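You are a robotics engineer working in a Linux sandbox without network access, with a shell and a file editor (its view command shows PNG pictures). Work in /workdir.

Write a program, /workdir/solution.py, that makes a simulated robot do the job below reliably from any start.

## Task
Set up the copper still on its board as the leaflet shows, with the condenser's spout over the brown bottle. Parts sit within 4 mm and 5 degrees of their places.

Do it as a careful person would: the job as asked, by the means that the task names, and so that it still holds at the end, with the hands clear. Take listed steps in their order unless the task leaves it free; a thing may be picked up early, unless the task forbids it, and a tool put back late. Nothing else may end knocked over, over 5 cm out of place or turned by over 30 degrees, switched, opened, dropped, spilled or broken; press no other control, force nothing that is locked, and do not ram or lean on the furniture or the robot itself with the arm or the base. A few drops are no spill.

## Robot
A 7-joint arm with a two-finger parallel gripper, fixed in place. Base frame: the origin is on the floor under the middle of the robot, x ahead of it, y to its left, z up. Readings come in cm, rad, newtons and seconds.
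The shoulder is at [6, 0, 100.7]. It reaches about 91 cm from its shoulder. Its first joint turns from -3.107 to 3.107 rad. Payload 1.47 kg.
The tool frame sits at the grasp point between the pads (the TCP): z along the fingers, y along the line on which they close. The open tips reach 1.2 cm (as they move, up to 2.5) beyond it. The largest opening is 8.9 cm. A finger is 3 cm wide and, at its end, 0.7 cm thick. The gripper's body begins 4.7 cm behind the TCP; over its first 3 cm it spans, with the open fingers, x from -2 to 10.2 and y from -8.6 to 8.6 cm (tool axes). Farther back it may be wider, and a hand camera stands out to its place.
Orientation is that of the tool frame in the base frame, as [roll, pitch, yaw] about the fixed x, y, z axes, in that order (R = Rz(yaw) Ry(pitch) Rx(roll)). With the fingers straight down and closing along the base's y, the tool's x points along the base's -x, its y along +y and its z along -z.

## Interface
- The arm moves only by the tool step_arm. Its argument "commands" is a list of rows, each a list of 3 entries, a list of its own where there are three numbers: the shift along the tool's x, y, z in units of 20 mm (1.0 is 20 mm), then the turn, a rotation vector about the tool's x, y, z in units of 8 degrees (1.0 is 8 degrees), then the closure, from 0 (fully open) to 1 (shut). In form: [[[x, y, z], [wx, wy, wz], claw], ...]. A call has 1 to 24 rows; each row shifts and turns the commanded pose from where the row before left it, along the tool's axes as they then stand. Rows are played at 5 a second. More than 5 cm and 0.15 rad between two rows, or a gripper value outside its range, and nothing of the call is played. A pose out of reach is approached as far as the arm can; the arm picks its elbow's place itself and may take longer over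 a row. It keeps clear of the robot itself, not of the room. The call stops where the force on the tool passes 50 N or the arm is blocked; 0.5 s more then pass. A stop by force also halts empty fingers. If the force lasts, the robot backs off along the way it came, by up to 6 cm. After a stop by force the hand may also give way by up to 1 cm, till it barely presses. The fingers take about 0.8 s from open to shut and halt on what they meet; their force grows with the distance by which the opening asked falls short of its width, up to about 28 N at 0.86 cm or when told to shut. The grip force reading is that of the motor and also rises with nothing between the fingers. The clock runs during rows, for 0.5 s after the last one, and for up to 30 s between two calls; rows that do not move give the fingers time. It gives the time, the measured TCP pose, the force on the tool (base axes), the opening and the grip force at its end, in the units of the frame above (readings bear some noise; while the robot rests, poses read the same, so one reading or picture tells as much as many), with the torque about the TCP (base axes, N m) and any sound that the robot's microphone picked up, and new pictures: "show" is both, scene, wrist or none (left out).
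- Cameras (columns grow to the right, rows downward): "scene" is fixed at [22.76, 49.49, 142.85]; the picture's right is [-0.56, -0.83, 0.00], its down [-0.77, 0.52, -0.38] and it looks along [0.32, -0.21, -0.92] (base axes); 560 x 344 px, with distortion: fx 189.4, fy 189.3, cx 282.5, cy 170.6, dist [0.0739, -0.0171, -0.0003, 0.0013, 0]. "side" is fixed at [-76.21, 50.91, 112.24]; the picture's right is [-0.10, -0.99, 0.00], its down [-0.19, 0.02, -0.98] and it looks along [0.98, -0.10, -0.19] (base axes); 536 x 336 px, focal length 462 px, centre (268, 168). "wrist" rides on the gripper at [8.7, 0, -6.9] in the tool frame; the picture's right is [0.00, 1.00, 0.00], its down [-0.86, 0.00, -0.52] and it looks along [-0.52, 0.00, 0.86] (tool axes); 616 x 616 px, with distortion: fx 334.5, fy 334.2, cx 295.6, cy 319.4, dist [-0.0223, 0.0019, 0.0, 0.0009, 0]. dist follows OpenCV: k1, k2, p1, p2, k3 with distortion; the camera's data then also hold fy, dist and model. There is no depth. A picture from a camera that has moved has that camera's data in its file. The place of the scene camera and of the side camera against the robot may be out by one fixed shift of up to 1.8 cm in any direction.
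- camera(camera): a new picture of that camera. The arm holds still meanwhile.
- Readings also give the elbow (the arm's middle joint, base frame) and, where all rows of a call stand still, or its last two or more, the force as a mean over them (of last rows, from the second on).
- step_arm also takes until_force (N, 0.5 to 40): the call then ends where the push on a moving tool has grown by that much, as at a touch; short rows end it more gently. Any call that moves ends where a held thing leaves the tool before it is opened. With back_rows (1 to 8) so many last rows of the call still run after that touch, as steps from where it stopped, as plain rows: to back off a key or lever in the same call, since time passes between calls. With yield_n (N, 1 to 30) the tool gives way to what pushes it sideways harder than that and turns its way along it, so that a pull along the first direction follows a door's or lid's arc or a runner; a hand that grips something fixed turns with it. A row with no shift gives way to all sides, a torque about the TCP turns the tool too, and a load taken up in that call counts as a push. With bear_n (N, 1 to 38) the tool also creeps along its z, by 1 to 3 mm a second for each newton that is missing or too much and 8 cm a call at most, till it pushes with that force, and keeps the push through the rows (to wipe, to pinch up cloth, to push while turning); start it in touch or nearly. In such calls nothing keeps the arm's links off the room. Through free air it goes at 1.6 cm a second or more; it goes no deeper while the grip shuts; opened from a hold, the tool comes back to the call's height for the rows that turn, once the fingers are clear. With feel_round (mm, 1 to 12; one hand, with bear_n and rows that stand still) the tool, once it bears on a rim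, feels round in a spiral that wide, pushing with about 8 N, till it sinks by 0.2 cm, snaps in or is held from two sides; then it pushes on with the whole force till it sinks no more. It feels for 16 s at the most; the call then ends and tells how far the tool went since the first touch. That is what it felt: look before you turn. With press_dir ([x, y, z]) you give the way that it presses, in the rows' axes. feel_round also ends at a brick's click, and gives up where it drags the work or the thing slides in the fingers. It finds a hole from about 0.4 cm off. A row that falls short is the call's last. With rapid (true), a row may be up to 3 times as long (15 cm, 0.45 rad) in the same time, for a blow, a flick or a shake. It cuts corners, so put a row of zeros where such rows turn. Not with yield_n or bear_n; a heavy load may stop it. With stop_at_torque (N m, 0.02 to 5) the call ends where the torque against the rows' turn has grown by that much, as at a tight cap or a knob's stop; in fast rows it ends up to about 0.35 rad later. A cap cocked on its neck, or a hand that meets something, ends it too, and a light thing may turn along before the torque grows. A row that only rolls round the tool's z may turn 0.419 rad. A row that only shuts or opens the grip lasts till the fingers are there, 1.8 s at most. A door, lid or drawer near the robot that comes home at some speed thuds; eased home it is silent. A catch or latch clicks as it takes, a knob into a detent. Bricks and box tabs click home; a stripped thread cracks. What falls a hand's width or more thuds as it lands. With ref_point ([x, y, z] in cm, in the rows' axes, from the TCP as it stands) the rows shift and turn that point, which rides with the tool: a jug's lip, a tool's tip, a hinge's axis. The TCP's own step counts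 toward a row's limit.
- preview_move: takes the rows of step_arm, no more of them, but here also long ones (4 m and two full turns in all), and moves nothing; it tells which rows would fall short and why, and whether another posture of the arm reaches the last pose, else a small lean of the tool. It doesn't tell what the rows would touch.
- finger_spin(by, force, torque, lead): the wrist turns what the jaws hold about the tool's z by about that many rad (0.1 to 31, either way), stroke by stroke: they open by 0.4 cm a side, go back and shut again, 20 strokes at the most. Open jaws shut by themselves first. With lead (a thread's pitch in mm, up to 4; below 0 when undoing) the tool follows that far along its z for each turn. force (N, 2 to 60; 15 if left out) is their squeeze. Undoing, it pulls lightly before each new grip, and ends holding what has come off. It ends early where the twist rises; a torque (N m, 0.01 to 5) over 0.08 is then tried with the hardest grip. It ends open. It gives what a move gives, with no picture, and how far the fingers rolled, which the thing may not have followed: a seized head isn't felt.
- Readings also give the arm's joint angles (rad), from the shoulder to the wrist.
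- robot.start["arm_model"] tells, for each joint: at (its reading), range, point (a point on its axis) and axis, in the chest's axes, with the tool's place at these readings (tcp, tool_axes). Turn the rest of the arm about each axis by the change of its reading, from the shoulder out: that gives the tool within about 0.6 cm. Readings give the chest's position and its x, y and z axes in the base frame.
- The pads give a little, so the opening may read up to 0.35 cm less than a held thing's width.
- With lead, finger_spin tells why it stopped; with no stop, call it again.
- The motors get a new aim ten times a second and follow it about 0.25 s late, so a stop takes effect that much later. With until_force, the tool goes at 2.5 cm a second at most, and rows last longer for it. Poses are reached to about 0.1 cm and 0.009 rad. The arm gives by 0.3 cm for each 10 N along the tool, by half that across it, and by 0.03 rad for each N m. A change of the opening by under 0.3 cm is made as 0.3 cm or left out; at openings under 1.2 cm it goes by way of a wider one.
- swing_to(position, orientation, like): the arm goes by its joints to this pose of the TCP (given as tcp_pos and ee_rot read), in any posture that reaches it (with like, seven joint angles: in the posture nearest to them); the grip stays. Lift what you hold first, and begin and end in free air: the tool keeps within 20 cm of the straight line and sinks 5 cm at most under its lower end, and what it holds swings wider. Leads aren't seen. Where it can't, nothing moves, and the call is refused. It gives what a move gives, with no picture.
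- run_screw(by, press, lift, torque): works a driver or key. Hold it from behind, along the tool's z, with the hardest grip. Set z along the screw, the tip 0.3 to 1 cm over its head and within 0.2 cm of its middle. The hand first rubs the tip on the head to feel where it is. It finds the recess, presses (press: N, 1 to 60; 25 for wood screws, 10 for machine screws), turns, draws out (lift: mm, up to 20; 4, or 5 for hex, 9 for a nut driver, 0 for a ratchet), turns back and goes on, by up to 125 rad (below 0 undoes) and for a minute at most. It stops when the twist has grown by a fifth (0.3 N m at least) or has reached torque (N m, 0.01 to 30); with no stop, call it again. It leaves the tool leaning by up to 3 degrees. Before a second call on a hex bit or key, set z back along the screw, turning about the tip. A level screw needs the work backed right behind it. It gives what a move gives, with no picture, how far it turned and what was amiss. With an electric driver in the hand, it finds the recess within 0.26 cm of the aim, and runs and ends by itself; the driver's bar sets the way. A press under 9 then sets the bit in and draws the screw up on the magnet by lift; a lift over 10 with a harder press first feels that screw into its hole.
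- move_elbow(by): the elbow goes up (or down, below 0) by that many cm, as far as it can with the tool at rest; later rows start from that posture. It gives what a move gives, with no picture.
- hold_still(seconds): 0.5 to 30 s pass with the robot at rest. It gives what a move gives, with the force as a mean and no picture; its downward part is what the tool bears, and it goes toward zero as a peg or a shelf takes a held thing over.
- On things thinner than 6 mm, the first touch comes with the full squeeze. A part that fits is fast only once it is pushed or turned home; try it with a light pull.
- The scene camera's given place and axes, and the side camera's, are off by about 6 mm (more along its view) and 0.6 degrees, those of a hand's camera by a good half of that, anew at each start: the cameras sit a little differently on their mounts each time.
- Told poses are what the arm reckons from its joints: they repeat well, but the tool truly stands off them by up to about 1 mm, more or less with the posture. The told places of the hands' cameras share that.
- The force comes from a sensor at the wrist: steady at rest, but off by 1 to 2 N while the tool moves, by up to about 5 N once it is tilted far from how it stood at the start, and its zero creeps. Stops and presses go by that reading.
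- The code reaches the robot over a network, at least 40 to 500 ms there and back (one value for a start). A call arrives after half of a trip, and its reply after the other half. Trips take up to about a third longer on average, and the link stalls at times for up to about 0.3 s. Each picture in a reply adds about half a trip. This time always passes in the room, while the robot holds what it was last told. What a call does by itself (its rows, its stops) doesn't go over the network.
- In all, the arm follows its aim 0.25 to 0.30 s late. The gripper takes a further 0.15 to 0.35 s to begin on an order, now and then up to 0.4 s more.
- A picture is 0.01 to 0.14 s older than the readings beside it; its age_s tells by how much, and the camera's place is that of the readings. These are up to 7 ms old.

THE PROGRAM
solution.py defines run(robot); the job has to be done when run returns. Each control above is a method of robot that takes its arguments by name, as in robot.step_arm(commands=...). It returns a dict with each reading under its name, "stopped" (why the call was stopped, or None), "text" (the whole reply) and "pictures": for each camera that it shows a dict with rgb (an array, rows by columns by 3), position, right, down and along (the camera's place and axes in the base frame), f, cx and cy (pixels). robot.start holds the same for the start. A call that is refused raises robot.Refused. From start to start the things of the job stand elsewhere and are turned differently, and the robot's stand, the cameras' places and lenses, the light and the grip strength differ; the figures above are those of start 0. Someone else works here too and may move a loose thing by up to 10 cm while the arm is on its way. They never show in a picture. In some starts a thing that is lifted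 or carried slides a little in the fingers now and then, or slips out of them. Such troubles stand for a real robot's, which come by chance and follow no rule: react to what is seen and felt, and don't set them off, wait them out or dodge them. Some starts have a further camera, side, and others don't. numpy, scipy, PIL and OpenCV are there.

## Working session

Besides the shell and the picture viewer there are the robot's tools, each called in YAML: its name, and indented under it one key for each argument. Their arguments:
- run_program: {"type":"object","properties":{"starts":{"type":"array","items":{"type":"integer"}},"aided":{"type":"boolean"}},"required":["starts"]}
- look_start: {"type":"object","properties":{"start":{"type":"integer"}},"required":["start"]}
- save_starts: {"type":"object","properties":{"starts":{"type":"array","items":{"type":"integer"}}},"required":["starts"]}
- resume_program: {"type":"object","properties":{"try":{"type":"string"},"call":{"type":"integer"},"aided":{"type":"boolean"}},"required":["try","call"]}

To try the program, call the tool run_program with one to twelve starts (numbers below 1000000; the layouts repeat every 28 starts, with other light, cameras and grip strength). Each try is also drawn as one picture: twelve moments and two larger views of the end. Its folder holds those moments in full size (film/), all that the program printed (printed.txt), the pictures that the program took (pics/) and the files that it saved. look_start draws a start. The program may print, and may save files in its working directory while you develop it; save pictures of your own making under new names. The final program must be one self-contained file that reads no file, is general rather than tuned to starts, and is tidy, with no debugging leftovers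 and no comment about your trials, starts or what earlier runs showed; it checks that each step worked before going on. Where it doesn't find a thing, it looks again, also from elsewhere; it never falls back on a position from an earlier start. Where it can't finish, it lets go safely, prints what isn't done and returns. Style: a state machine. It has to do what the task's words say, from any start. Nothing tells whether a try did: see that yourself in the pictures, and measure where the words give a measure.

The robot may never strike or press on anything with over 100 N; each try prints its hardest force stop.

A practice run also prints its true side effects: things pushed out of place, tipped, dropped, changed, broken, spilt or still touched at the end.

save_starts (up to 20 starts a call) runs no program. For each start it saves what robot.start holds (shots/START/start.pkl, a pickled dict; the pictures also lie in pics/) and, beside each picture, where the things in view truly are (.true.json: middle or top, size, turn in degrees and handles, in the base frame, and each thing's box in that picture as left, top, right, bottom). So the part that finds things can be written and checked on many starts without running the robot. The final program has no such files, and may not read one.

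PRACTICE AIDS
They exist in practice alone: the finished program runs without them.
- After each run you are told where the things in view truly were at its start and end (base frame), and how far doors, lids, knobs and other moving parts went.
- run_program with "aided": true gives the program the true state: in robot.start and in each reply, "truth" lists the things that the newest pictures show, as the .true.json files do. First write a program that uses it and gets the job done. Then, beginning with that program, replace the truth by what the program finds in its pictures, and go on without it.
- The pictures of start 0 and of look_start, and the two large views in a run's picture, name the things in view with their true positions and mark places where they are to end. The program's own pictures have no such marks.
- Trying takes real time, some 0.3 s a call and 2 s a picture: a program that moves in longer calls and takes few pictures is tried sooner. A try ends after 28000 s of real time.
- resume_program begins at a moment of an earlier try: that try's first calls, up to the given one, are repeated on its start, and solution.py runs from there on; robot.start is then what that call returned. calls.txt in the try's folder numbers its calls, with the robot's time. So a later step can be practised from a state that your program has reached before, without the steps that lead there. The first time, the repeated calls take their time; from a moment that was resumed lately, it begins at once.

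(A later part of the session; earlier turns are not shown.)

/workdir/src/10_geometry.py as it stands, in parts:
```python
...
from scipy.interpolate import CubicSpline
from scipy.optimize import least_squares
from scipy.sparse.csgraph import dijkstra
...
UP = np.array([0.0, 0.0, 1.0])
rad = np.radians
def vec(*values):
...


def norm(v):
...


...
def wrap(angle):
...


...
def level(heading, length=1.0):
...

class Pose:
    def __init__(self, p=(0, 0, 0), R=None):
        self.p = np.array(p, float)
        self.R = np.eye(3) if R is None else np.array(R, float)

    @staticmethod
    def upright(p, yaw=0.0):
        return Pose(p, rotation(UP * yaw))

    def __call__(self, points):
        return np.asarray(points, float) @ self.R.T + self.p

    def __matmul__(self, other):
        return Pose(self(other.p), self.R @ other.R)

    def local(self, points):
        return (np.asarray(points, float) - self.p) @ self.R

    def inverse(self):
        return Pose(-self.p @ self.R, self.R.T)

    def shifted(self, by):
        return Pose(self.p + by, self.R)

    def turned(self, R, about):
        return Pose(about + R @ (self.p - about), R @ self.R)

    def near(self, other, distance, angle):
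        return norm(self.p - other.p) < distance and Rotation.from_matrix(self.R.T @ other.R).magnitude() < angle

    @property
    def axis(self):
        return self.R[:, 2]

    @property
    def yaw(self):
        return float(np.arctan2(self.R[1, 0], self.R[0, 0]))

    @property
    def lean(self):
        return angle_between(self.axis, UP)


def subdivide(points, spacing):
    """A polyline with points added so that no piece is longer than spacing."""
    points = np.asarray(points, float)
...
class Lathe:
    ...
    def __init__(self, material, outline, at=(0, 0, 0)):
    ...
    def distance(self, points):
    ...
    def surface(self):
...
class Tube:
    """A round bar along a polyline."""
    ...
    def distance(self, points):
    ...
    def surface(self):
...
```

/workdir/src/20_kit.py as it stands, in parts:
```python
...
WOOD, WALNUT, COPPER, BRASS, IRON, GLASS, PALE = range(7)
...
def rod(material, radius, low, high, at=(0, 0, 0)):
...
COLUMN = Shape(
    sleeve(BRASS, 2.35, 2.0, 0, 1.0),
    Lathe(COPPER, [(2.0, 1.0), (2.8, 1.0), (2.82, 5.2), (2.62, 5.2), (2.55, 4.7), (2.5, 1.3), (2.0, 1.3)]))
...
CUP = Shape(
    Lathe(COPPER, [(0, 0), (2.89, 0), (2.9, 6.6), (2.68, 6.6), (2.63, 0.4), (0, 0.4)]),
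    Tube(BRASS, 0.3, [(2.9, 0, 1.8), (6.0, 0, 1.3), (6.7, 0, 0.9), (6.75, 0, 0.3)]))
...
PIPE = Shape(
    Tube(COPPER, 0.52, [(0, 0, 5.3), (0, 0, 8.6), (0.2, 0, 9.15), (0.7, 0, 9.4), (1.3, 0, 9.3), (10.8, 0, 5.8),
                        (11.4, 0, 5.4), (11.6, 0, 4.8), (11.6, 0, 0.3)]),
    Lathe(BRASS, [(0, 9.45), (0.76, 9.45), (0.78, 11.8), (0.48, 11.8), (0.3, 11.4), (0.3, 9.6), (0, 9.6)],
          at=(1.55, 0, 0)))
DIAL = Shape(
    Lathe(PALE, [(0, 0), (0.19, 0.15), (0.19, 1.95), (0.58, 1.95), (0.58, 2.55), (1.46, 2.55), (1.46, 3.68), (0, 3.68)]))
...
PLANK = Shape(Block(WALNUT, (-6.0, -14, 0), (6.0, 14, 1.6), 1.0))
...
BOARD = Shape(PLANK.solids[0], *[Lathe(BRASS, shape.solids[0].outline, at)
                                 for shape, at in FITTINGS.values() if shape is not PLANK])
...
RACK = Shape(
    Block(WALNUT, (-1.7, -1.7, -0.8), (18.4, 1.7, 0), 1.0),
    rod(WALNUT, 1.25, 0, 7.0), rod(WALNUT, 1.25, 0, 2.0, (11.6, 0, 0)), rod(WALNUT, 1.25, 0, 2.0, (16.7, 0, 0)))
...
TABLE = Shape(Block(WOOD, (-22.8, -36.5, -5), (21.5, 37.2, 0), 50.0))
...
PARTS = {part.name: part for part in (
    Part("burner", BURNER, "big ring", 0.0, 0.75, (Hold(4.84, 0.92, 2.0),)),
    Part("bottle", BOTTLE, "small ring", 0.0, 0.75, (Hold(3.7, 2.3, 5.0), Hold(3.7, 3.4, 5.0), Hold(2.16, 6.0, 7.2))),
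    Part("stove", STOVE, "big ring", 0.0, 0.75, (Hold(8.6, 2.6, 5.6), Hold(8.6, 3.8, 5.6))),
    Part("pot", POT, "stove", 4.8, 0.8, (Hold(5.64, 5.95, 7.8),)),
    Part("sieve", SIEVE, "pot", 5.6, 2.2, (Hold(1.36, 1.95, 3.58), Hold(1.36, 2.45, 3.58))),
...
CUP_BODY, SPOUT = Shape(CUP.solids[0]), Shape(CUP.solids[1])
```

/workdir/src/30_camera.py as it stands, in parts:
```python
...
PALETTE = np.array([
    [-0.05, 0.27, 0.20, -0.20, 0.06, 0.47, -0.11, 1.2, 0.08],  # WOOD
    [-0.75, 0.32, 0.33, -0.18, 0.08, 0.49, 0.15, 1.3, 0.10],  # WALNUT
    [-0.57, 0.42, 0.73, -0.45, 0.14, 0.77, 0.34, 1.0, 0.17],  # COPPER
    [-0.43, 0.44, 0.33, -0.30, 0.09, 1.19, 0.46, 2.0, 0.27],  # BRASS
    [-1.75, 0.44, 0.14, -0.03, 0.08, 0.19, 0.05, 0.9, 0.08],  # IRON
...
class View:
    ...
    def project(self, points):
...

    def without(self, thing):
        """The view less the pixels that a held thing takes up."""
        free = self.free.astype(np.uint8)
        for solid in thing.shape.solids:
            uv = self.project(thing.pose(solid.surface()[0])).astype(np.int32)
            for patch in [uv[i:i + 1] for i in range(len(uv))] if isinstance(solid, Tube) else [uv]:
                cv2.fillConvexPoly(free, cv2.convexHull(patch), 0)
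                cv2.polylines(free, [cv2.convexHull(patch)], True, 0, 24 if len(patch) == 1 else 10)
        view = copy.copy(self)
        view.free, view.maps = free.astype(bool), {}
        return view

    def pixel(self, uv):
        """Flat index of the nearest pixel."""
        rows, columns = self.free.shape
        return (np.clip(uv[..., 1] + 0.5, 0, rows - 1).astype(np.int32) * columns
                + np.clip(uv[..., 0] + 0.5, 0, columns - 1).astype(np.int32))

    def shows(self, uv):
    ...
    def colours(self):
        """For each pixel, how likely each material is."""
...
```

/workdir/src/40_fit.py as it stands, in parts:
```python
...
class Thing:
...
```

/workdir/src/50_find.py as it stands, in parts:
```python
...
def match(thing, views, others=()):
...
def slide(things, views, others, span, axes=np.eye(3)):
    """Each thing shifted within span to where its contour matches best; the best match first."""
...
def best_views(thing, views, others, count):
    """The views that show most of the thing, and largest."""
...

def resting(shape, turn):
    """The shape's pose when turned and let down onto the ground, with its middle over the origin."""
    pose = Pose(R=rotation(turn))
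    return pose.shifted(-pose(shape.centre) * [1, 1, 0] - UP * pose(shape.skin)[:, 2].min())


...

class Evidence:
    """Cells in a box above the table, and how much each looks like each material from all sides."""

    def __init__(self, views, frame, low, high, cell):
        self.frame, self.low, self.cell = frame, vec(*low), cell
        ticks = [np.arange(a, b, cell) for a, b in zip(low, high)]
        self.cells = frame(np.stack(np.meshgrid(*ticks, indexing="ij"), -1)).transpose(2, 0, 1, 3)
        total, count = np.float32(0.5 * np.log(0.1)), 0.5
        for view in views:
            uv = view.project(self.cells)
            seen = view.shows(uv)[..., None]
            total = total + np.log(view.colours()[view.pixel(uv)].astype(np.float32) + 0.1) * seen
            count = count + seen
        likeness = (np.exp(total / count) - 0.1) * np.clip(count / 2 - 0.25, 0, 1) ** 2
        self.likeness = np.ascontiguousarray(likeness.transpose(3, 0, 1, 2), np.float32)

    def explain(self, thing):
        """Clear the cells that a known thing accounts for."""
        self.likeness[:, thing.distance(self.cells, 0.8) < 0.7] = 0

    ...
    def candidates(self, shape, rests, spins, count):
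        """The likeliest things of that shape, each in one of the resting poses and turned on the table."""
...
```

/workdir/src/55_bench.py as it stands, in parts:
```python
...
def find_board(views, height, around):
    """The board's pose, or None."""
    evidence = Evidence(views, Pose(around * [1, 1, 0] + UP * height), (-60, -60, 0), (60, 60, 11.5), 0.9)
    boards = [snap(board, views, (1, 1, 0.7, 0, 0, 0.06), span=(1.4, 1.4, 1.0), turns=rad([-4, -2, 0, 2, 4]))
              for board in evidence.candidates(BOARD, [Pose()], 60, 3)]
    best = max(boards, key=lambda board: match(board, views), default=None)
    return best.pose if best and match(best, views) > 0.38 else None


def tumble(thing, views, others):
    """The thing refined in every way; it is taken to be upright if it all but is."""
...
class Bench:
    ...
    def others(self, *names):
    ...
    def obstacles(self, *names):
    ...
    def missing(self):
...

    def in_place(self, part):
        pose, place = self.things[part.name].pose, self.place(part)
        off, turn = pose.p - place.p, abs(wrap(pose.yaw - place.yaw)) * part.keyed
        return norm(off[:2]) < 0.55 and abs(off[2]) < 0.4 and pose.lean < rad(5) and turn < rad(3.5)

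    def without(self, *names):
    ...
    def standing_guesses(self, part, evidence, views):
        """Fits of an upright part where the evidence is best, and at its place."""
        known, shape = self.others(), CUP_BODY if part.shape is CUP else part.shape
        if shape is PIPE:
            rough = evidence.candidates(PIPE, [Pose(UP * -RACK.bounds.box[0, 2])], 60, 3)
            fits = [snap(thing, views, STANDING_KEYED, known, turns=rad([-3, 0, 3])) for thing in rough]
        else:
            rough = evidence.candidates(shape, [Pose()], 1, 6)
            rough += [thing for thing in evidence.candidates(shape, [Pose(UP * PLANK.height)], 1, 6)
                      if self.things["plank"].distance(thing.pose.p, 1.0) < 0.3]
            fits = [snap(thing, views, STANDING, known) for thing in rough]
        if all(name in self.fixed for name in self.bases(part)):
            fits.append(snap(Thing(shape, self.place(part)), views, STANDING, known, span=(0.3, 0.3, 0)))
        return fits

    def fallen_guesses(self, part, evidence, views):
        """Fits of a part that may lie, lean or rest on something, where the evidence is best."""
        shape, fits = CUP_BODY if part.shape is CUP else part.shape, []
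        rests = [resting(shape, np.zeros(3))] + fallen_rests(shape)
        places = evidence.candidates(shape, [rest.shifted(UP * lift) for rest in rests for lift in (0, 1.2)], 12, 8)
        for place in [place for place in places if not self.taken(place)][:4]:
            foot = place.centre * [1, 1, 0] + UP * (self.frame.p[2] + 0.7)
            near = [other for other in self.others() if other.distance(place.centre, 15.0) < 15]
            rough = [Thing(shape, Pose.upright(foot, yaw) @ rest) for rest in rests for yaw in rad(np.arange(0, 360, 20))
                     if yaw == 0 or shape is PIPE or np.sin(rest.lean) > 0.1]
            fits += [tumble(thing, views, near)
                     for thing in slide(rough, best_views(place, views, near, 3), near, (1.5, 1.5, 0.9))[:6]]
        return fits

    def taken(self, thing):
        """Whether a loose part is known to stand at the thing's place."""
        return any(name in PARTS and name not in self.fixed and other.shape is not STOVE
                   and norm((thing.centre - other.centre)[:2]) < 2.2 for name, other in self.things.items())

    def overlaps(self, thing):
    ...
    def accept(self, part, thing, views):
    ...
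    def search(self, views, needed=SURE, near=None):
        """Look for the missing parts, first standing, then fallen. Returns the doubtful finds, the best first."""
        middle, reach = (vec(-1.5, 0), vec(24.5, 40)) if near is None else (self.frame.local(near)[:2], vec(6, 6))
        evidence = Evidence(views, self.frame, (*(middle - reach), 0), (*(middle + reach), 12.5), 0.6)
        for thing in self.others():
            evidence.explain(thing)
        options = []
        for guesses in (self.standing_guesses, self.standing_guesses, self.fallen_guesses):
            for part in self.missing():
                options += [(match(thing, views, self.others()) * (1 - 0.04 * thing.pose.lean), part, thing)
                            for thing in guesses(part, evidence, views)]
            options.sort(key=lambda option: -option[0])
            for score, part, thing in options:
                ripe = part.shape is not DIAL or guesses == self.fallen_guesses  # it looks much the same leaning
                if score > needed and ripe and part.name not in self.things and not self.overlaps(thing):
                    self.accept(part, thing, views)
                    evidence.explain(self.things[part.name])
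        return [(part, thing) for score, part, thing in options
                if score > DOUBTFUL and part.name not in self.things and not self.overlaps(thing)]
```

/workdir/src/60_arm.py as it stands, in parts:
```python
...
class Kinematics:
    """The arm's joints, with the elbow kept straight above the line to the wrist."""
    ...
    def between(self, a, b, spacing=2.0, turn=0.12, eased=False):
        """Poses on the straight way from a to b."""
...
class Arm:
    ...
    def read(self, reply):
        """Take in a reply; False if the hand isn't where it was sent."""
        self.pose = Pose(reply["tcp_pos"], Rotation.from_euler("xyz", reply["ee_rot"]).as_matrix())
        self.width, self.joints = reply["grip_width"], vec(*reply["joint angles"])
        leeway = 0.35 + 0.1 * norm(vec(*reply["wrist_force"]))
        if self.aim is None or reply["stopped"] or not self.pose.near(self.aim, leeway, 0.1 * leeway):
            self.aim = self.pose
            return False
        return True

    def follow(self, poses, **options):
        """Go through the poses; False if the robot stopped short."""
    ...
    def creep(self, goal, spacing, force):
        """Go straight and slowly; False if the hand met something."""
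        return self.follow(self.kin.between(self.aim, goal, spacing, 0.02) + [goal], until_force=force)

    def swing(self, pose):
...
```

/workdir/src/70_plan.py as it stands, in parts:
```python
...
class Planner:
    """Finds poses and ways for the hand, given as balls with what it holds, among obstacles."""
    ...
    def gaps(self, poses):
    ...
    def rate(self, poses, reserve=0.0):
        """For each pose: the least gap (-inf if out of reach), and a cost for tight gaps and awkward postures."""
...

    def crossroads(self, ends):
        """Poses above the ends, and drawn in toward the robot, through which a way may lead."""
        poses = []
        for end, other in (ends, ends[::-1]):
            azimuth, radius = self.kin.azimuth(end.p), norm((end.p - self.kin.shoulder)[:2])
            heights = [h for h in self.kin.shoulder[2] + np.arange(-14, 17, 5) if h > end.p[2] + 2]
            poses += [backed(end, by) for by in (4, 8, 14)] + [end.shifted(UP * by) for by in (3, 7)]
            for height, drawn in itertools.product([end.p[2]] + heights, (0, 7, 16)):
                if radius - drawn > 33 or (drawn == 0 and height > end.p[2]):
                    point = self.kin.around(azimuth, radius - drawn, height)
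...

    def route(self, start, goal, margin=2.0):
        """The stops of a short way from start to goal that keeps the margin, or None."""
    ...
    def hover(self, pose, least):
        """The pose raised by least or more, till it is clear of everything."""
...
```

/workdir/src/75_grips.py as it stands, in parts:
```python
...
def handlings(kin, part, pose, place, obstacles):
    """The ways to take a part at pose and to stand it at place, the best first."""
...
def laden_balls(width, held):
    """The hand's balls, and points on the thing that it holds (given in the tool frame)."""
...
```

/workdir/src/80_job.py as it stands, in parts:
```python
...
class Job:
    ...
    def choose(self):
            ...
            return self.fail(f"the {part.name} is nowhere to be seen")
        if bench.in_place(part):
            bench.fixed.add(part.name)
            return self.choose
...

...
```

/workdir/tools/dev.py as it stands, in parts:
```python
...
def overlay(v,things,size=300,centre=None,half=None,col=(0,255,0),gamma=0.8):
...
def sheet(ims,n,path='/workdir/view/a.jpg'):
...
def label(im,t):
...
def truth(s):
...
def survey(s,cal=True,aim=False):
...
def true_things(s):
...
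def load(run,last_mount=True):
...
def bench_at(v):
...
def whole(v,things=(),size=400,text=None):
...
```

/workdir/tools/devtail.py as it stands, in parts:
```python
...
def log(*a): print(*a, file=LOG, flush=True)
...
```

```bash
cd /workdir; python - <<'E'
import re
def sub(f,a,b):
    s=open(f).read(); assert s.count(a)==1,(f,a,s.count(a)); open(f,'w').write(s.replace(a,b))
sub('src/70_plan.py','''    def crossroads(self, ends):
        """Poses above the ends, and drawn in toward the robot, through which a way may lead."""
        poses = []
        for end, other in (ends, ends[::-1]):
''','''    def crossroads(self, ends):
        """Poses above the ends, and drawn in toward the robot, through which a way may lead."""
        poses = []
        for end, other in (ends, ends[::-1]):
            poses += self.side_exits(end)
''')
sub('src/70_plan.py','''    def crossroads(self, ends):
''','''    def side_exits(self, pose):
        """Where the way straight up is tight: the roomiest poses to the side, and those above them."""
        if self.gaps([pose.shifted(UP * rise) for rise in (4, 8, 12)]).min() >= 2:
            return []
        shifts = [level(way, far) + UP * 1.5 for way in rad(np.arange(0, 360, 30)) for far in (4, 8)]
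        shifts = [shift for shift in shifts
                  if self.gaps([pose.shifted(share * shift) for share in (0.33, 0.67, 1)]).min() > 0.4]
        shifts.sort(key=lambda shift: self.rate([pose.shifted(shift + UP * rise) for rise in (0, 4, 8, 12)])[1].sum())
        return [pose.shifted(shift + UP * rise) for shift in shifts[:4] for rise in (0, 6, 12)]

    def crossroads(self, ends):
''')
sub('src/60_arm.py','''        """Take in a reply; False if the hand isn't where it was sent."""
''','''        """Take in a reply; False if the robot stopped short."""
''')
sub('src/60_arm.py','''        leeway = 0.35 + 0.1 * norm(vec(*reply["wrist_force"]))
        if self.aim is None or reply["stopped"] or not self.pose.near(self.aim, leeway, 0.1 * leeway):
''','''        if not self.aim or reply["stopped"] or "out of reach" in reply["text"] or not self.pose.near(self.aim, 1.5, 0.1):
''')
sub('src/60_arm.py','''        return self.follow(self.kin.between(self.aim, goal, spacing, 0.02) + [goal], until_force=force)
''','''        poses = self.kin.between(self.aim, goal, spacing, 0.02) + [goal]
        for end in range(len(poses) % 24 or 24, len(poses) + 1, 24):
            if not self.follow(poses[max(end - 24, 0):end], until_force=force):
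                return False
            if norm(self.pose.p - self.aim.p) > 0.25 + spacing:  # a touch too light to end the call
                self.follow([self.pose])
                return False
        return True
''')
sub('src/55_bench.py','''    def in_place(self, part):
        pose, place = self.things[part.name].pose, self.place(part)
        off, turn = pose.p - place.p, abs(wrap(pose.yaw - place.yaw)) * part.keyed
        return norm(off[:2]) < 0.55 and abs(off[2]) < 0.4 and pose.lean < rad(5) and turn < rad(3.5)
''','''    def in_place(self, part, leeway=rad(4)):
        pose, place = self.things[part.name].pose, self.place(part)
        off, turn = pose.p - place.p, abs(wrap(pose.yaw - place.yaw)) * part.keyed
        return norm(off[:2]) < 0.55 and abs(off[2]) < 0.4 and pose.lean < rad(5) and turn < leeway
''')
sub('src/80_job.py','''        if bench.in_place(part):
''','''        if bench.in_place(part, rad(2.5 if self.tries[part.name] < 3 else 4)):
''')
E
cat > /tmp/c2.py <<'E'
exec(open('/workdir/tools/dev.py').read())
for r in ['016_start2','016_start9','016_start8']:
    d,m,V=load(r); kin=Kinematics(d['start'])
    v=[v for v in V if v.state=='reach' and v.part=='column'][0]; b=bench_at(v); part=PARTS['column']
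    h=handlings(kin,part,b.things['column'].pose,b.place(part),b.obstacles('column'))[0]
    held=Thing(COLUMN,v.tool.inverse()@b.things.pop('column').pose); pl=Planner(kin,laden_balls(5.6,held),b.obstacles())
    hand=h.goal@held.pose.inverse(); hv=pl.hover(hand,3); names=list(b.things)+['table','surr']
    c=[c for c in d['calls'] if c['state']=='lift' and c['n']>v.n][0]; st=Pose(*c['aim'])
    for mg in (2,.8):
        t=time.time(); w=pl.route(st,hv,mg); print(r,mg,w and [(b.frame.R.T@(n.p-st.p)).round(1).tolist() for n in w],round(time.time()-t,1))
print('text' in d['start'], b.frame.local(b.things['rack'].pose.p), np.degrees(b.things['rack'].pose.yaw-b.frame.yaw), kin.stretch, kin.range.T)
E
python /tmp/c2.py; cat shots/0/pics/*wrist.true.json | head -c 1500
```

```text
016_start2 2 [[-7.7, 2.1, 1.5], [-15.2, -5.1, 18.5], [-13.1, -11.5, 18.5], [-13.1, -11.5, 15.9]] 1.8
016_start2 0.8 [[-3.9, 1.0, 1.5], [-15.2, -5.1, 18.5], [-13.1, -11.5, 15.9]] 1.2
016_start9 2 None 1.6
016_start9 0.8 [[-3.9, 1.0, 1.5], [-15.1, -5.3, 18.5], [-12.4, -10.2, 15.9]] 1.2
016_start8 2 None 2.2
016_start8 0.8 [[-3.9, 1.0, 1.5], [-15.8, -2.4, 18.5], [-13.1, -8.2, 15.9]] 1.1
True [-15.54   6.06   0.8 ] -89.92534014241872 64.88748086881213 [[-3.05 -2.02 -3.05 -0.05 -3.05 -1.66 -3.05]
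 [ 3.05  2.06  3.05  3.16  3.05  3.11  3.05]]
{"time_s": 0.0, "things": [{"name": "spirit burner", "centre": [30.2, 41.1, 75.1], "size": [4.9, 4.9, 4.3], "yaw": 39.0, "tilt": 0, "foot_top_z": [73.0, 77.3], "box": [261, 340, 294, 374]}, {"name": "stove ring", "centre": [43.6, 64.9, 75.8], "size": [8.6, 8.6, 5.6], "yaw": -58.0, "tilt": 0, "foot_top_z": [73.0, 78.6], "box": [393, 397, 423, 458]}, {"name": "copper pot", "centre": [23.8, 55.0, 76.9], "size": [10.0, 10.0, 7.8], "yaw": -131.0, "tilt": 0, "foot_top_z": [73.0, 80.8], "box": [342, 291, 417, 368]}, {"name": "herb sieve", "centre": [38.9, 43.8, 74.8], "size": [4.8, 4.8, 3.7], "yaw": -133.0, "tilt": 0, "foot_top_z": [73.0, 76.7], "box": [281, 385, 310, 415]}, {"name": "herb column", "centre": [50.6, 71.7, 75.6], "size": [5.7, 5.7, 5.2], "yaw": -47.0, "tilt": 0, "foot_top_z": [73.0, 78.2]}, {"name": "onion head", "centre": [31.7, 70.7, 76.6], "size": [6.9, 6.9, 7.2], "yaw": 73.0, "tilt": 0, "foot_top_z": [73.0, 80.2], "box": [452, 349, 502, 399]}, {"name": "receiver bottle", "centre": [46.7, 37.6, 76.6], "size": [3.7, 3.7, 7.2], "yaw": 144.0, "tilt": 0, "foot_top_z": [73.0, 80.2], "box": [249, 422, 271, 467]}, {"name": "condenser cup", "centre": [65.4, 27.2, 76.3], "size": [9.9, 5.8, 6.6], "yaw": -158.0, "tilt": 0, "foot_top_z": [73.0, 79.6], "box": [198, 478, 234, 534]}, {"name": "cooling coil", "centre": [61.9, 13.7, 77.5], "size": [4.9, 4.9, 9.0], "yaw": 16.0, "tilt": 0, "foot_top_z": [73.0, 82.0], "box": [126, 472, 158, 527]}, {"name": "swan neck pipe", "centre": 
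```

```bash
cd /workdir; cat > /tmp/c5.py <<'E'
exec(open('/workdir/tools/dev.py').read())
d,m,V=load('016_start1')
i=[i for i,v in enumerate(V) if v.state=='look_again' and v.part=='pipe'][0]
print([(v.n,v.state) for v in V[i:]]); print(V[i].truth.get('swan neck pipe'))
sheet([whole(v,size=400) for v in V[i:i+12]],4)
print(truth(3)['dial thermometer'],truth(0)['dial thermometer'])
E
python /tmp/c5.py
```

```text
[(289, 'look_again'), (291, 'look_again'), (293, 'look_again'), (296, 'identify'), (299, 'identify'), (301, 'identify'), (304, 'survey'), (306, 'survey'), (308, 'survey'), (311, 'survey'), (314, 'survey'), (317, 'survey'), (320, 'survey'), (324, 'identify'), (326, 'identify'), (329, 'identify'), (332, 'survey'), (335, 'survey'), (338, 'survey'), (341, 'survey'), (345, 'survey'), (347, 'survey'), (350, 'survey'), (355, 'identify'), (357, 'identify'), (359, 'identify')]
{'name': 'swan neck pipe', 'centre': [39.1, -3.8, 74.4], 'size': [12.7, 1.6, 11.8], 'yaw': -46.0, 'tilt': 89, 'foot_top_z': [72.6, 76.2]}
{'name': 'dial thermometer', 'centre': [56.8, -10.0, 74.5], 'size': [3.0, 3.0, 3.7], 'yaw': -118.0, 'tilt': 92, 'foot_top_z': [72.7, 76.3], 'box': [394, 202, 401, 209]} {'name': 'dial thermometer', 'centre': [56.4, 31.5, 74.9], 'size': [3.0, 3.0, 3.7], 'yaw': 130.0, 'tilt': 37, 'foot_top_z': [72.4, 77.4], 'box': [267, 140, 276, 147]}
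```

View /workdir/view/a.jpg

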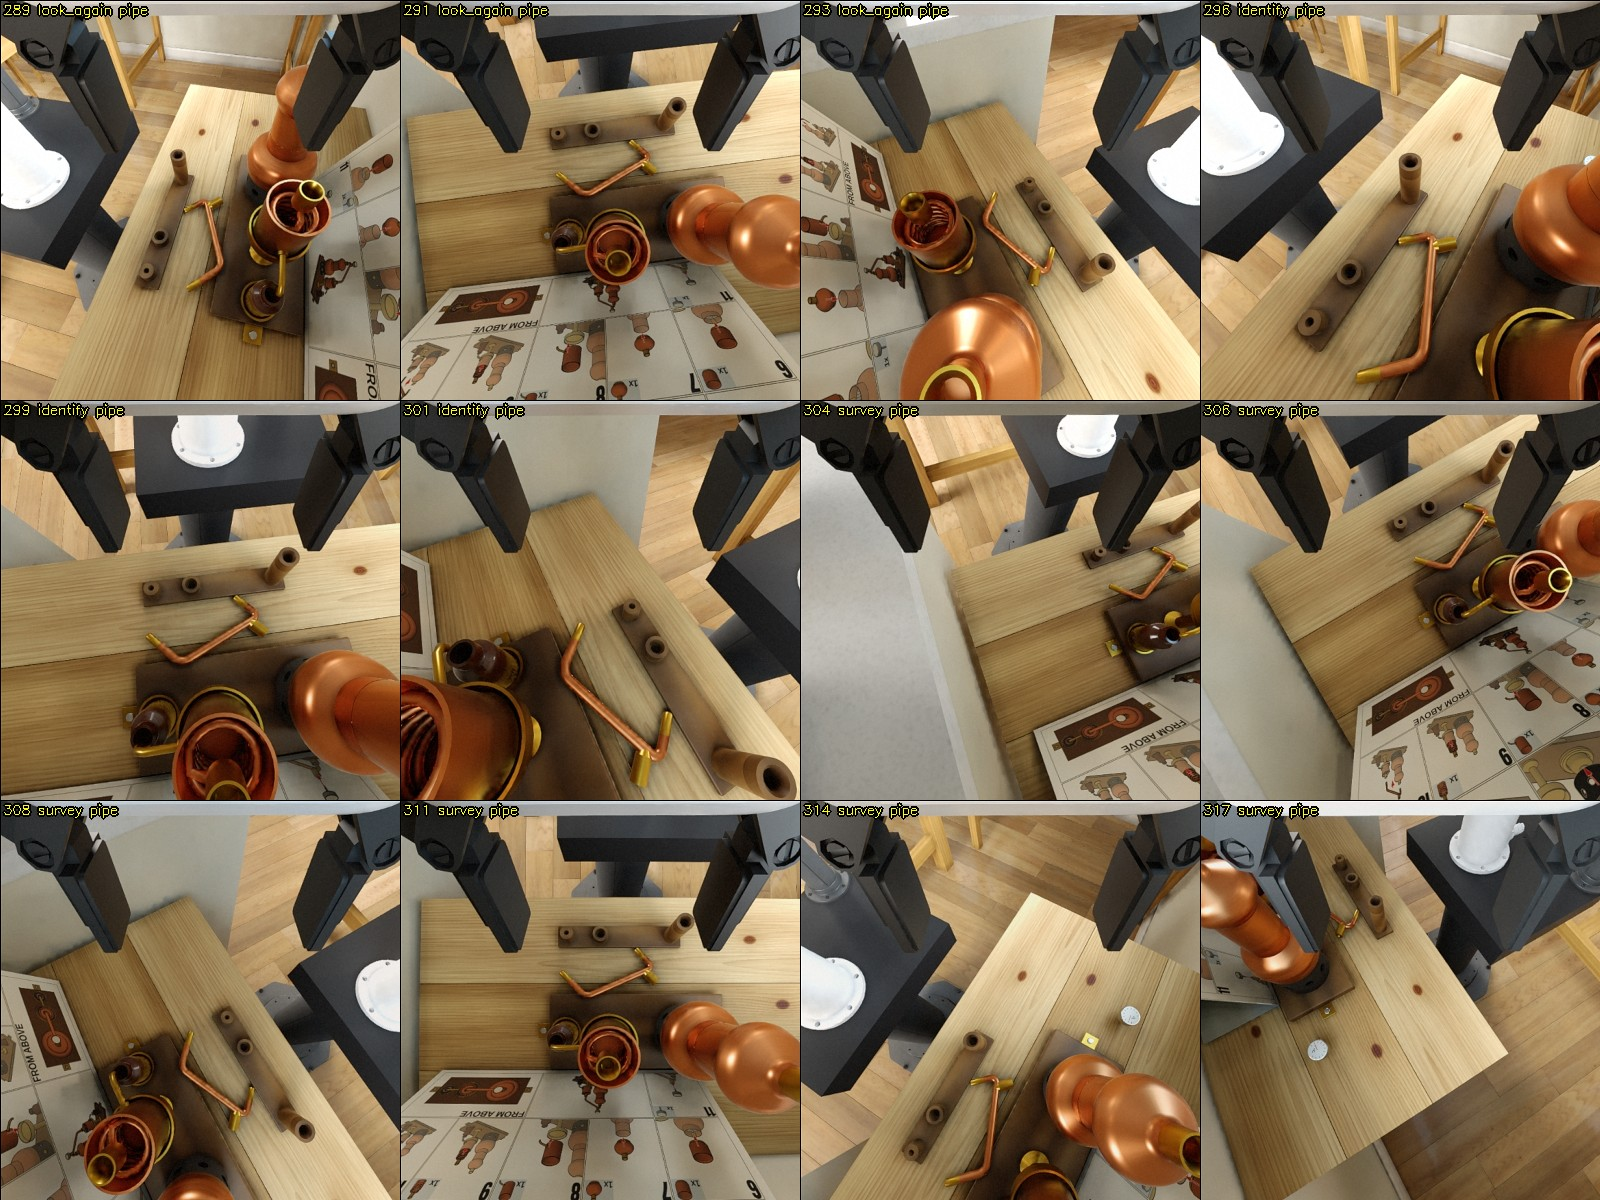

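```bash
cd /workdir; cat > /tmp/c6.py <<'E'
exec(open('/workdir/tools/dev.py').read())
ims=[]
for s in (0,20,3,5):
    m,V=survey(s); c=vec(*truth(s)['dial thermometer']['centre'])
    W=[v for v in V if v.shows(v.project(c[None]))[0]]; W.sort(key=lambda v:norm(v.pose.p-c))
    print(s,len(V),[round(norm(v.pose.p-c)) for v in W], true_things(s)['board'].pose.local(c))
    for v in (W+W)[:7]: ims.append(label(overlay(v,[],220,v.project(c),334*4/norm(v.pose.p-c)),'%d %.0f'%(s,norm(v.pose.p-c))))
sheet(ims,7)
print([(s,truth(s)['dial thermometer']['tilt']) for s in range(28) if 'dial thermometer' in truth(s)])
E
python /tmp/c6.py
```

```text
0 10 [35, 37, 37, 38, 45, 47, 48, 52, 59] [ -6.17 -12.25   1.9 ]
20 10 [35, 36, 39, 41, 42, 42, 45, 47, 53] [-6.24 -0.3   1.9 ]
3 10 [36, 38, 40, 40, 42, 47, 56] [  3.5  -14.56   1.5 ]
5 10 [36, 37, 38, 39, 43, 48, 53, 57] [ -3.27 -14.01   1.8 ]
[(0, 37), (1, 0), (2, 0), (3, 92), (4, 0), (5, 0), (6, 0), (7, 0), (8, 0), (9, 0), (10, 0), (11, 0), (12, 0), (13, 0), (14, 0), (15, 0), (16, 0), (17, 0), (18, 0), (19, 0), (20, 37), (21, 0), (22, 0), (23, 0), (24, 0), (25, 0), (26, 0), (27, 0)]
```

View /workdir/view/a.jpg

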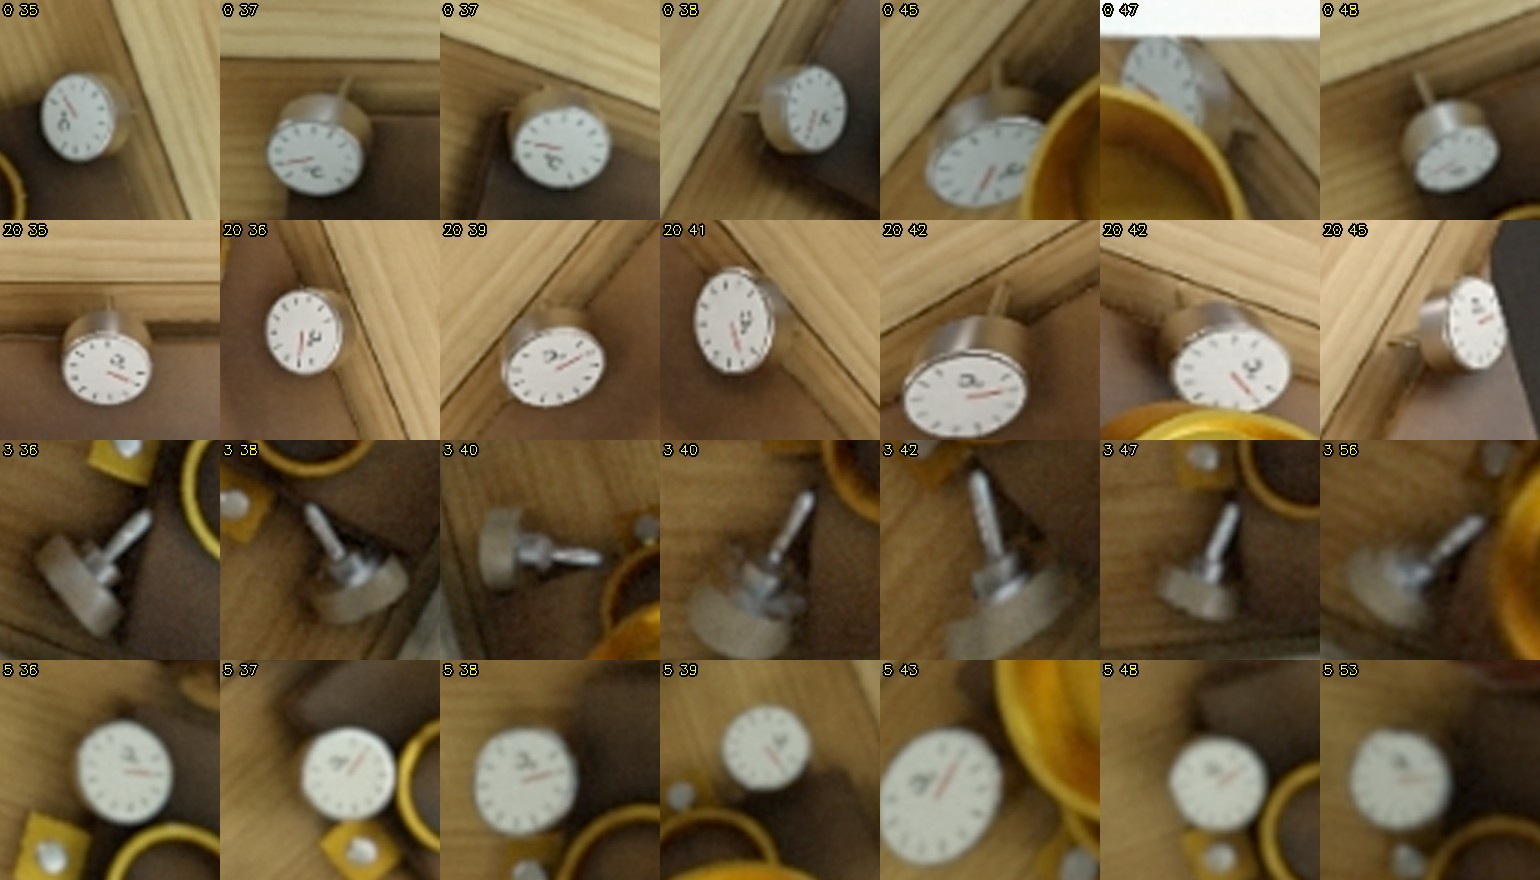

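```bash
cd /workdir; cat > /tmp/c7.py <<'E'
exec(open('/workdir/tools/dev.py').read())
ims=[]
for s in (0,20,3):
    m,V=survey(s); c=vec(*truth(s)['dial thermometer']['centre'])
    W=[v for v in V if v.shows(v.project(c[None]))[0]]; W.sort(key=lambda v:norm(v.pose.p-c))
    for v in (W[:2] if s==3 else W[5:6]):
        a=lambda w: overlay(w,[],220,v.project(c),334*6/norm(v.pose.p-c),gamma=1)
        ims.append(a(v)); C=v.colours().astype(np.float32).reshape(616,616,-1); w=copy.copy(v)
        for ch in ([PALE,IRON,WOOD],[WALNUT,GLASS,BRASS]):
            w.rgb=(C[...,ch]*255).astype(np.uint8); ims.append(a(w))
        r,g,b=np.log(cv2.GaussianBlur(v.rgb.astype(np.float32),(0,0),1.2)+8).transpose(2,0,1)
        for q in ((r-g)*2,(g-b),(r-b)*.8): w.rgb=np.repeat(np.clip(q*255,0,255).astype(np.uint8)[...,None],3,2); ims.append(a(w))
        u=v.project(c).astype(int); 
sheet(ims,6)
E
python /tmp/c7.py
```

```text
(no output)
```

View /workdir/view/a.jpg

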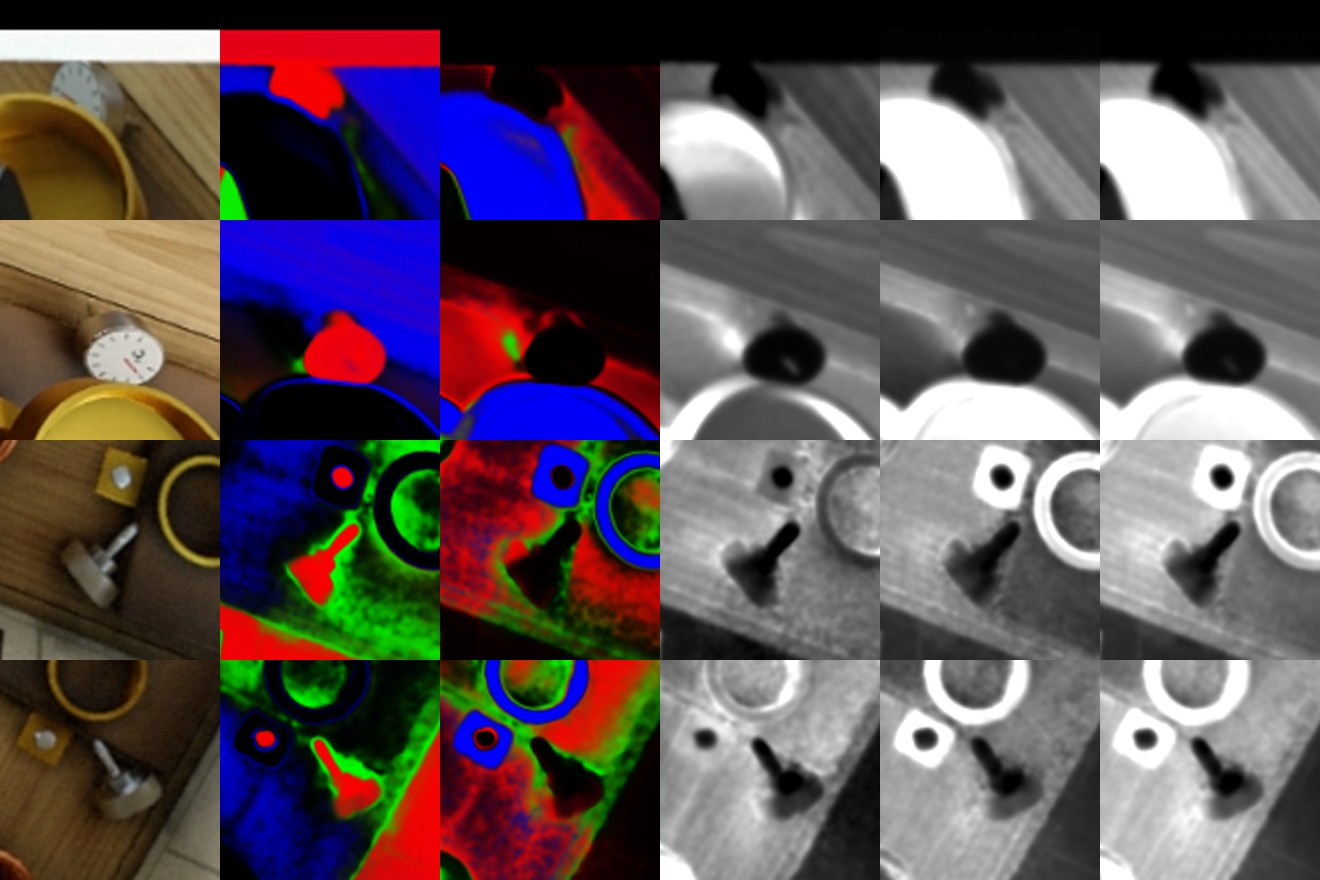

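```bash
cd /workdir; cp -r src /tmp/src_bak1; python - <<'E'
def sub(f,a,b):
    s=open(f).read(); assert s.count(a)==1,(f,a,s.count(a)); open(f,'w').write(s.replace(a,b))
def between(f,a,b,new):
    s=open(f).read(); i=s.index(a); j=s.index(b,i) if b else len(s); open(f,'w').write(s[:i]+new+s[j:])
sub('src/10_geometry.py','from scipy.optimize import least_squares','from scipy.ndimage import gaussian_filter\nfrom scipy.optimize import least_squares')
between('src/30_camera.py','    def without(self, thing):','    def pixel(','''    def without(self, *things):
        """The view less the pixels that these things take up."""
        free = self.free.astype(np.uint8)
        for thing in things:
            for solid in thing.shape.solids:
                uv = self.project(thing.pose(solid.surface()[0])).astype(np.int32)
                uv = uv[uv[:, 0] > -1000]
                for patch in uv[:, None] if isinstance(solid, Tube) or not len(uv) else [uv]:
                    cv2.fillConvexPoly(free, cv2.convexHull(patch), 0)
                    cv2.polylines(free, [cv2.convexHull(patch)], True, 0, 16 if len(patch) == 1 else 9)
        view = copy.copy(self)
        view.free, view.maps = free.astype(bool), {"colours": self.colours()}
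        return view

''')
between('src/50_find.py','def resting(','class Evidence','''def attitudes(shape):
    """Rotations that cover all the ways in which the shape can be turned."""
    step = rad(9 if shape is PIPE else 15)
    spins = np.arange(40) * step if shape is PIPE else [0]
    angles = [(spin, lean, yaw) for lean in np.arange(0, np.pi + 0.01, step) for spin in spins
              for yaw in np.linspace(0, 2 * np.pi, 1 + int(2 * np.pi * abs(np.sin(lean)) / step), endpoint=False)]
    return Rotation.from_euler("zyz", angles).as_matrix()


''')
between('src/50_find.py','    def explain(self',None,'''    @staticmethod
    def probes(shape, lowest):
        """Points that should have the shape's colours (weight above 0) and points round it that should not.

        lowest tells how far the surface at such a point may face down."""
        rows = []
        for material in np.unique(shape.materials):
            own = np.flatnonzero((shape.materials == material) & (shape.normals[:, 2] >= lowest))
            chosen = np.random.default_rng(0).permutation(own)[:50]
            points, normals = shape.skin[chosen], shape.normals[chosen]
            halo = points + 1.4 * normals
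            for group, weight in ((points - 0.2 * normals, 1.0), (halo[shape.distance(halo, 1.0) > 0.9], -0.5)):
                rows += [(*point, material, weight * np.sqrt(len(own)) / len(chosen)) for point in group]
        rows = np.array(rows, np.float32)
        return rows[:, :3], rows[:, 3].astype(int), rows[:, 4] / np.maximum(rows[:, 4], 0).sum()

    def padded(self, shape):
        """The likenesses with empty cells all round, enough to hold the shape, and how many those are."""
        rim = int((norm(np.ptp(shape.bounds.box, axis=0)) + 2) / self.cell) + 1
        return np.pad(self.likeness, [(0, 0)] + [(rim, rim)] * 3), rim

    def standing(self, shape, height, spins, count):
        """The likeliest things of that shape that stand upright at that height."""
        (padded, rim), (rows, columns, _) = self.padded(shape), self.likeness.shape[1:]
        points, materials, weights = self.probes(shape, -0.5)
        poses, scores = [Pose.upright(UP * height, 2 * np.pi * i / spins) for i in range(spins)], []
        for pose in poses:
            cells = np.round(pose(points) / self.cell).astype(int) + rim
            scores.append(sum(weight * padded[material, i:i + rows, j:j + columns, k]
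                              for (i, j, k), material, weight in zip(cells.tolist(), materials, weights)))
        scores, found, reach = np.array(scores), [], int(np.ceil(1.6 / self.cell))
        least = max(0.3 * scores.max(), 0.02)
        while len(found) < count and scores.max() > least:
            r, i, j = np.unravel_index(scores.argmax(), scores.shape)
            found.append(Thing(shape, self.frame @ poses[r].shifted(self.cell * vec(i, j, 0))))
            alike = [shape is not BOARD or abs(wrap(pose.yaw - poses[r].yaw)) < rad(30) for pose in poses]
            scores[alike, max(i - reach, 0):i + reach + 1, max(j - reach, 0):j + reach + 1] = 0
        return found

    def tumbled(self, shape, count):
        """For each of the likeliest places, the likeliest things of that shape in any attitude."""
        (padded, rim), size = self.padded(shape), np.ptp(shape.bounds.box, axis=0) / self.cell
        points, materials, weights = self.probes(shape, -1.0)
        anchor, turns = vec(6.05, 0, 7.55) if shape is PIPE else shape.centre, attitudes(shape)
        strides = np.array(padded.strides) // padded.itemsize
        steps = (np.round((points - anchor) @ turns.transpose(0, 2, 1) / self.cell).astype(int) + rim) @ strides[1:]
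        steps += materials * strides[0]
        tint = np.tensordot(np.bincount(materials, np.maximum(weights, 0), len(PALETTE)), self.likeness, 1)
        blobs = np.subtract(*[gaussian_filter(tint, share * size.min(), mode="constant") for share in (0.3, 0.8)]).ravel()
        cells, groups = np.indices(tint.shape).reshape(3, -1).T, []
        for _ in range(2 * count):
            near = np.flatnonzero(norm(cells - cells[blobs.argmax()]) < 0.5 * norm(size) + 1)
            spots = cells[near[np.argsort(-blobs[near])[:80 if shape is PIPE else 250]]]
            blobs[near] = -1
            scores = np.array([padded.take(steps + spot @ strides[1:]) @ weights for spot in spots])
            best = np.argsort(-scores.max(0))[:70]
            poses = [self.frame @ Pose(self.cell * spots[scores[:, i].argmax()], turns[i]) @ Pose(-anchor) for i in best]
            groups.append((scores.max(), [Thing(shape, pose) for pose in poses]))
        groups.sort(key=lambda group: -group[0])
        return [things for score, things in groups[:count] if score > max(0.3 * groups[0][0], 0.02)]
''')
between('src/50_find.py','    def __init__(self, views, frame, low','    @staticmethod','''    def __init__(self, views, frame, size, cell):
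        self.frame, self.cell = frame, cell  # the frame lies in a lower corner of the box
        cells = frame(np.stack(np.meshgrid(*[np.arange(0, side, cell) for side in size], indexing="ij"), -1))
        total, count = np.float32(0.5 * np.log(0.1)), 0.5
        for view in views:
            uv = view.project(cells)
            seen = view.shows(uv)[..., None]
            total = total + np.log(view.colours()[view.pixel(uv)].astype(np.float32) + 0.1) * seen
            count = count + seen
        likeness = (np.exp(total / count) - 0.1) * np.clip(count / 2 - 0.25, 0, 1) ** 2
        self.likeness = np.ascontiguousarray(likeness.transpose(3, 0, 1, 2), np.float32)

''')
sub('src/55_bench.py','Evidence(views, Pose(around * [1, 1, 0] + UP * height), (-60, -60, 0), (60, 60, 11.5), 0.9)','Evidence(views, Pose(around * [1, 1, 0] + vec(-60, -60, height)), (120, 120, 11.5), 0.9)')
sub('src/55_bench.py','evidence.candidates(BOARD, [Pose()], 60, 3)','evidence.standing(BOARD, 0, 60, 3)')
sub('src/55_bench.py','evidence.candidates(PIPE, [Pose(UP * -RACK.bounds.box[0, 2])], 60, 3)','evidence.standing(PIPE, -RACK.bounds.box[0, 2], 60, 3)')
sub('src/55_bench.py','evidence.candidates(shape, [Pose()], 1, 6)','evidence.standing(shape, 0, 1, 6)')
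sub('src/55_bench.py','evidence.candidates(shape, [Pose(UP * PLANK.height)], 1, 6)','evidence.standing(shape, PLANK.height, 1, 6)')
between('src/55_bench.py','    def fallen_guesses','    def taken(','''    def fallen_guesses(self, part, evidence, views):
        """Fits of a part that may lie, lean or rest on something, where the evidence is best."""
        fits = []
        for rough in evidence.tumbled(CUP_BODY if part.shape is CUP else part.shape, 3):
            near = [other for other in self.others() if other.distance(rough[0].centre, 15.0) < 15]
            rough = slide(rough, best_views(rough[0], views, near, 3), near, (0.8, 0.8, 0.8))
            fits += [tumble(thing, views, near) for thing in rough[:6]]
        return fits

    def evidence(self, views, near):
        """What the views show besides the known things, all over the table or near a point."""
        low, high = TABLE.bounds.box[:, :2] + [[-1], [0]]
        if near is not None:
            middle = np.clip(self.frame.local(near)[:2], low, high)
            low, high = np.maximum(low, middle - 11), np.minimum(high, middle + 11)
        views = [view.without(*self.others("plank", "big ring", "small ring")) for view in views]
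        return Evidence(views, self.frame @ Pose((*low, 0)), (*(high - low), 12.5), 0.6)

''')
between('src/55_bench.py','        middle, reach = (vec(-1.5','        return [(part, thing) for score','''        options = []
        for guesses in (self.standing_guesses, self.standing_guesses, self.fallen_guesses):
            evidence = self.missing() and self.evidence(views, near)
            for part in self.missing():
                options += [(match(thing, views, self.others()) * (1 - 0.04 * thing.pose.lean), part, thing)
                            for thing in guesses(part, evidence, views)]
            options.sort(key=lambda option: -option[0])
            for score, part, thing in options:
                ripe = part.shape is not DIAL or guesses == self.fallen_guesses  # it looks much the same leaning
                if score > needed and ripe and part.name not in self.things and not self.overlaps(thing):
                    self.accept(part, thing, views)
''')
sub('src/20_kit.py','''    Tube(COPPER, 0.52, [(0, 0, 5.3), (0, 0, 8.6), (0.2, 0, 9.15), (0.7, 0, 9.4), (1.3, 0, 9.3), (10.8, 0, 5.8),
                        (11.4, 0, 5.4), (11.6, 0, 4.8), (11.6, 0, 0.3)]),
''','''    Tube(COPPER, 0.52, [(0, 0, 7.1), (0, 0, 8.6), (0.2, 0, 9.15), (0.7, 0, 9.4), (1.3, 0, 9.3), (10.8, 0, 5.8),
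                        (11.4, 0, 5.4), (11.6, 0, 4.8), (11.6, 0, 2.1)]),
    rod(BRASS, 0.52, 5.0, 7.0), rod(BRASS, 0.52, 0, 2.0, (11.6, 0, 0)),
''')
E
cat > /tmp/c8.py <<'E'
exec(open('/workdir/tools/dev.py').read())
d,m,V=load('016_start1')
i=[i for i,v in enumerate(V) if v.state=='look_again' and v.part=='pipe'][0]
b=bench_at(V[i]); W=V[i:i+3]; t=time.time(); e=b.evidence(W,None); print(time.time()-t)
G=e.tumbled(PIPE,3); print(time.time()-t,[g[0].centre for g in G])
F=b.fallen_guesses(PARTS['pipe'],e,W); print(time.time()-t,[(round(match(f,W,b.others()),2),f.centre,round(np.degrees(f.pose.lean))) for f in F])
f=max(F,key=lambda f:match(f,W,b.others()))
sheet([overlay(v,[(PIPE,G[0][0].pose)],400) for v in W]+[overlay(v,[(PIPE,f.pose)],400) for v in V[i+3:i+6]],3)
E
python /tmp/c8.py
```

```text
0.28597187995910645
3.6325016021728516 [array([39.27, -4.04, 75.25]), array([43.87, -7.37, 76.36]), array([41.21, -7.19, 81.86])]
14.2944016456604 [(0.41, array([39.03, -3.82, 74.38]), 85), (0.41, array([39.03, -3.82, 74.36]), 85), (0.32, array([38.99, -3.64, 75.04]), 92), (0.37, array([39.05, -3.86, 74.21]), 81), (0.41, array([39.04, -3.82, 74.37]), 85), (0.41, array([39.01, -3.83, 74.32]), 86), (0.15, array([43.24, -6.4 , 75.02]), 118), (0.1, array([44.59, -7.58, 73.64]), 104), (0.15, array([43.76, -7.26, 75.82]), 64), (0.18, array([43.04, -7.22, 72.18]), 18), (0.15, array([42.82, -5.8 , 77.11]), 125), (0.1, array([42.47, -5.77, 75.19]), 134), (0.14, array([40.58, -7.57, 81.18]), 83), (0.1, array([41.97, -4.3 , 81.82]), 56), (0.14, array([40.33, -7.71, 81.73]), 71), (0.09, array([42.13, -4.73, 80.27]), 56), (0.11, array([40.24, -4.92, 81.71]), 43), (0.08, array([43.73, -4.86, 80.89]), 80)]
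```

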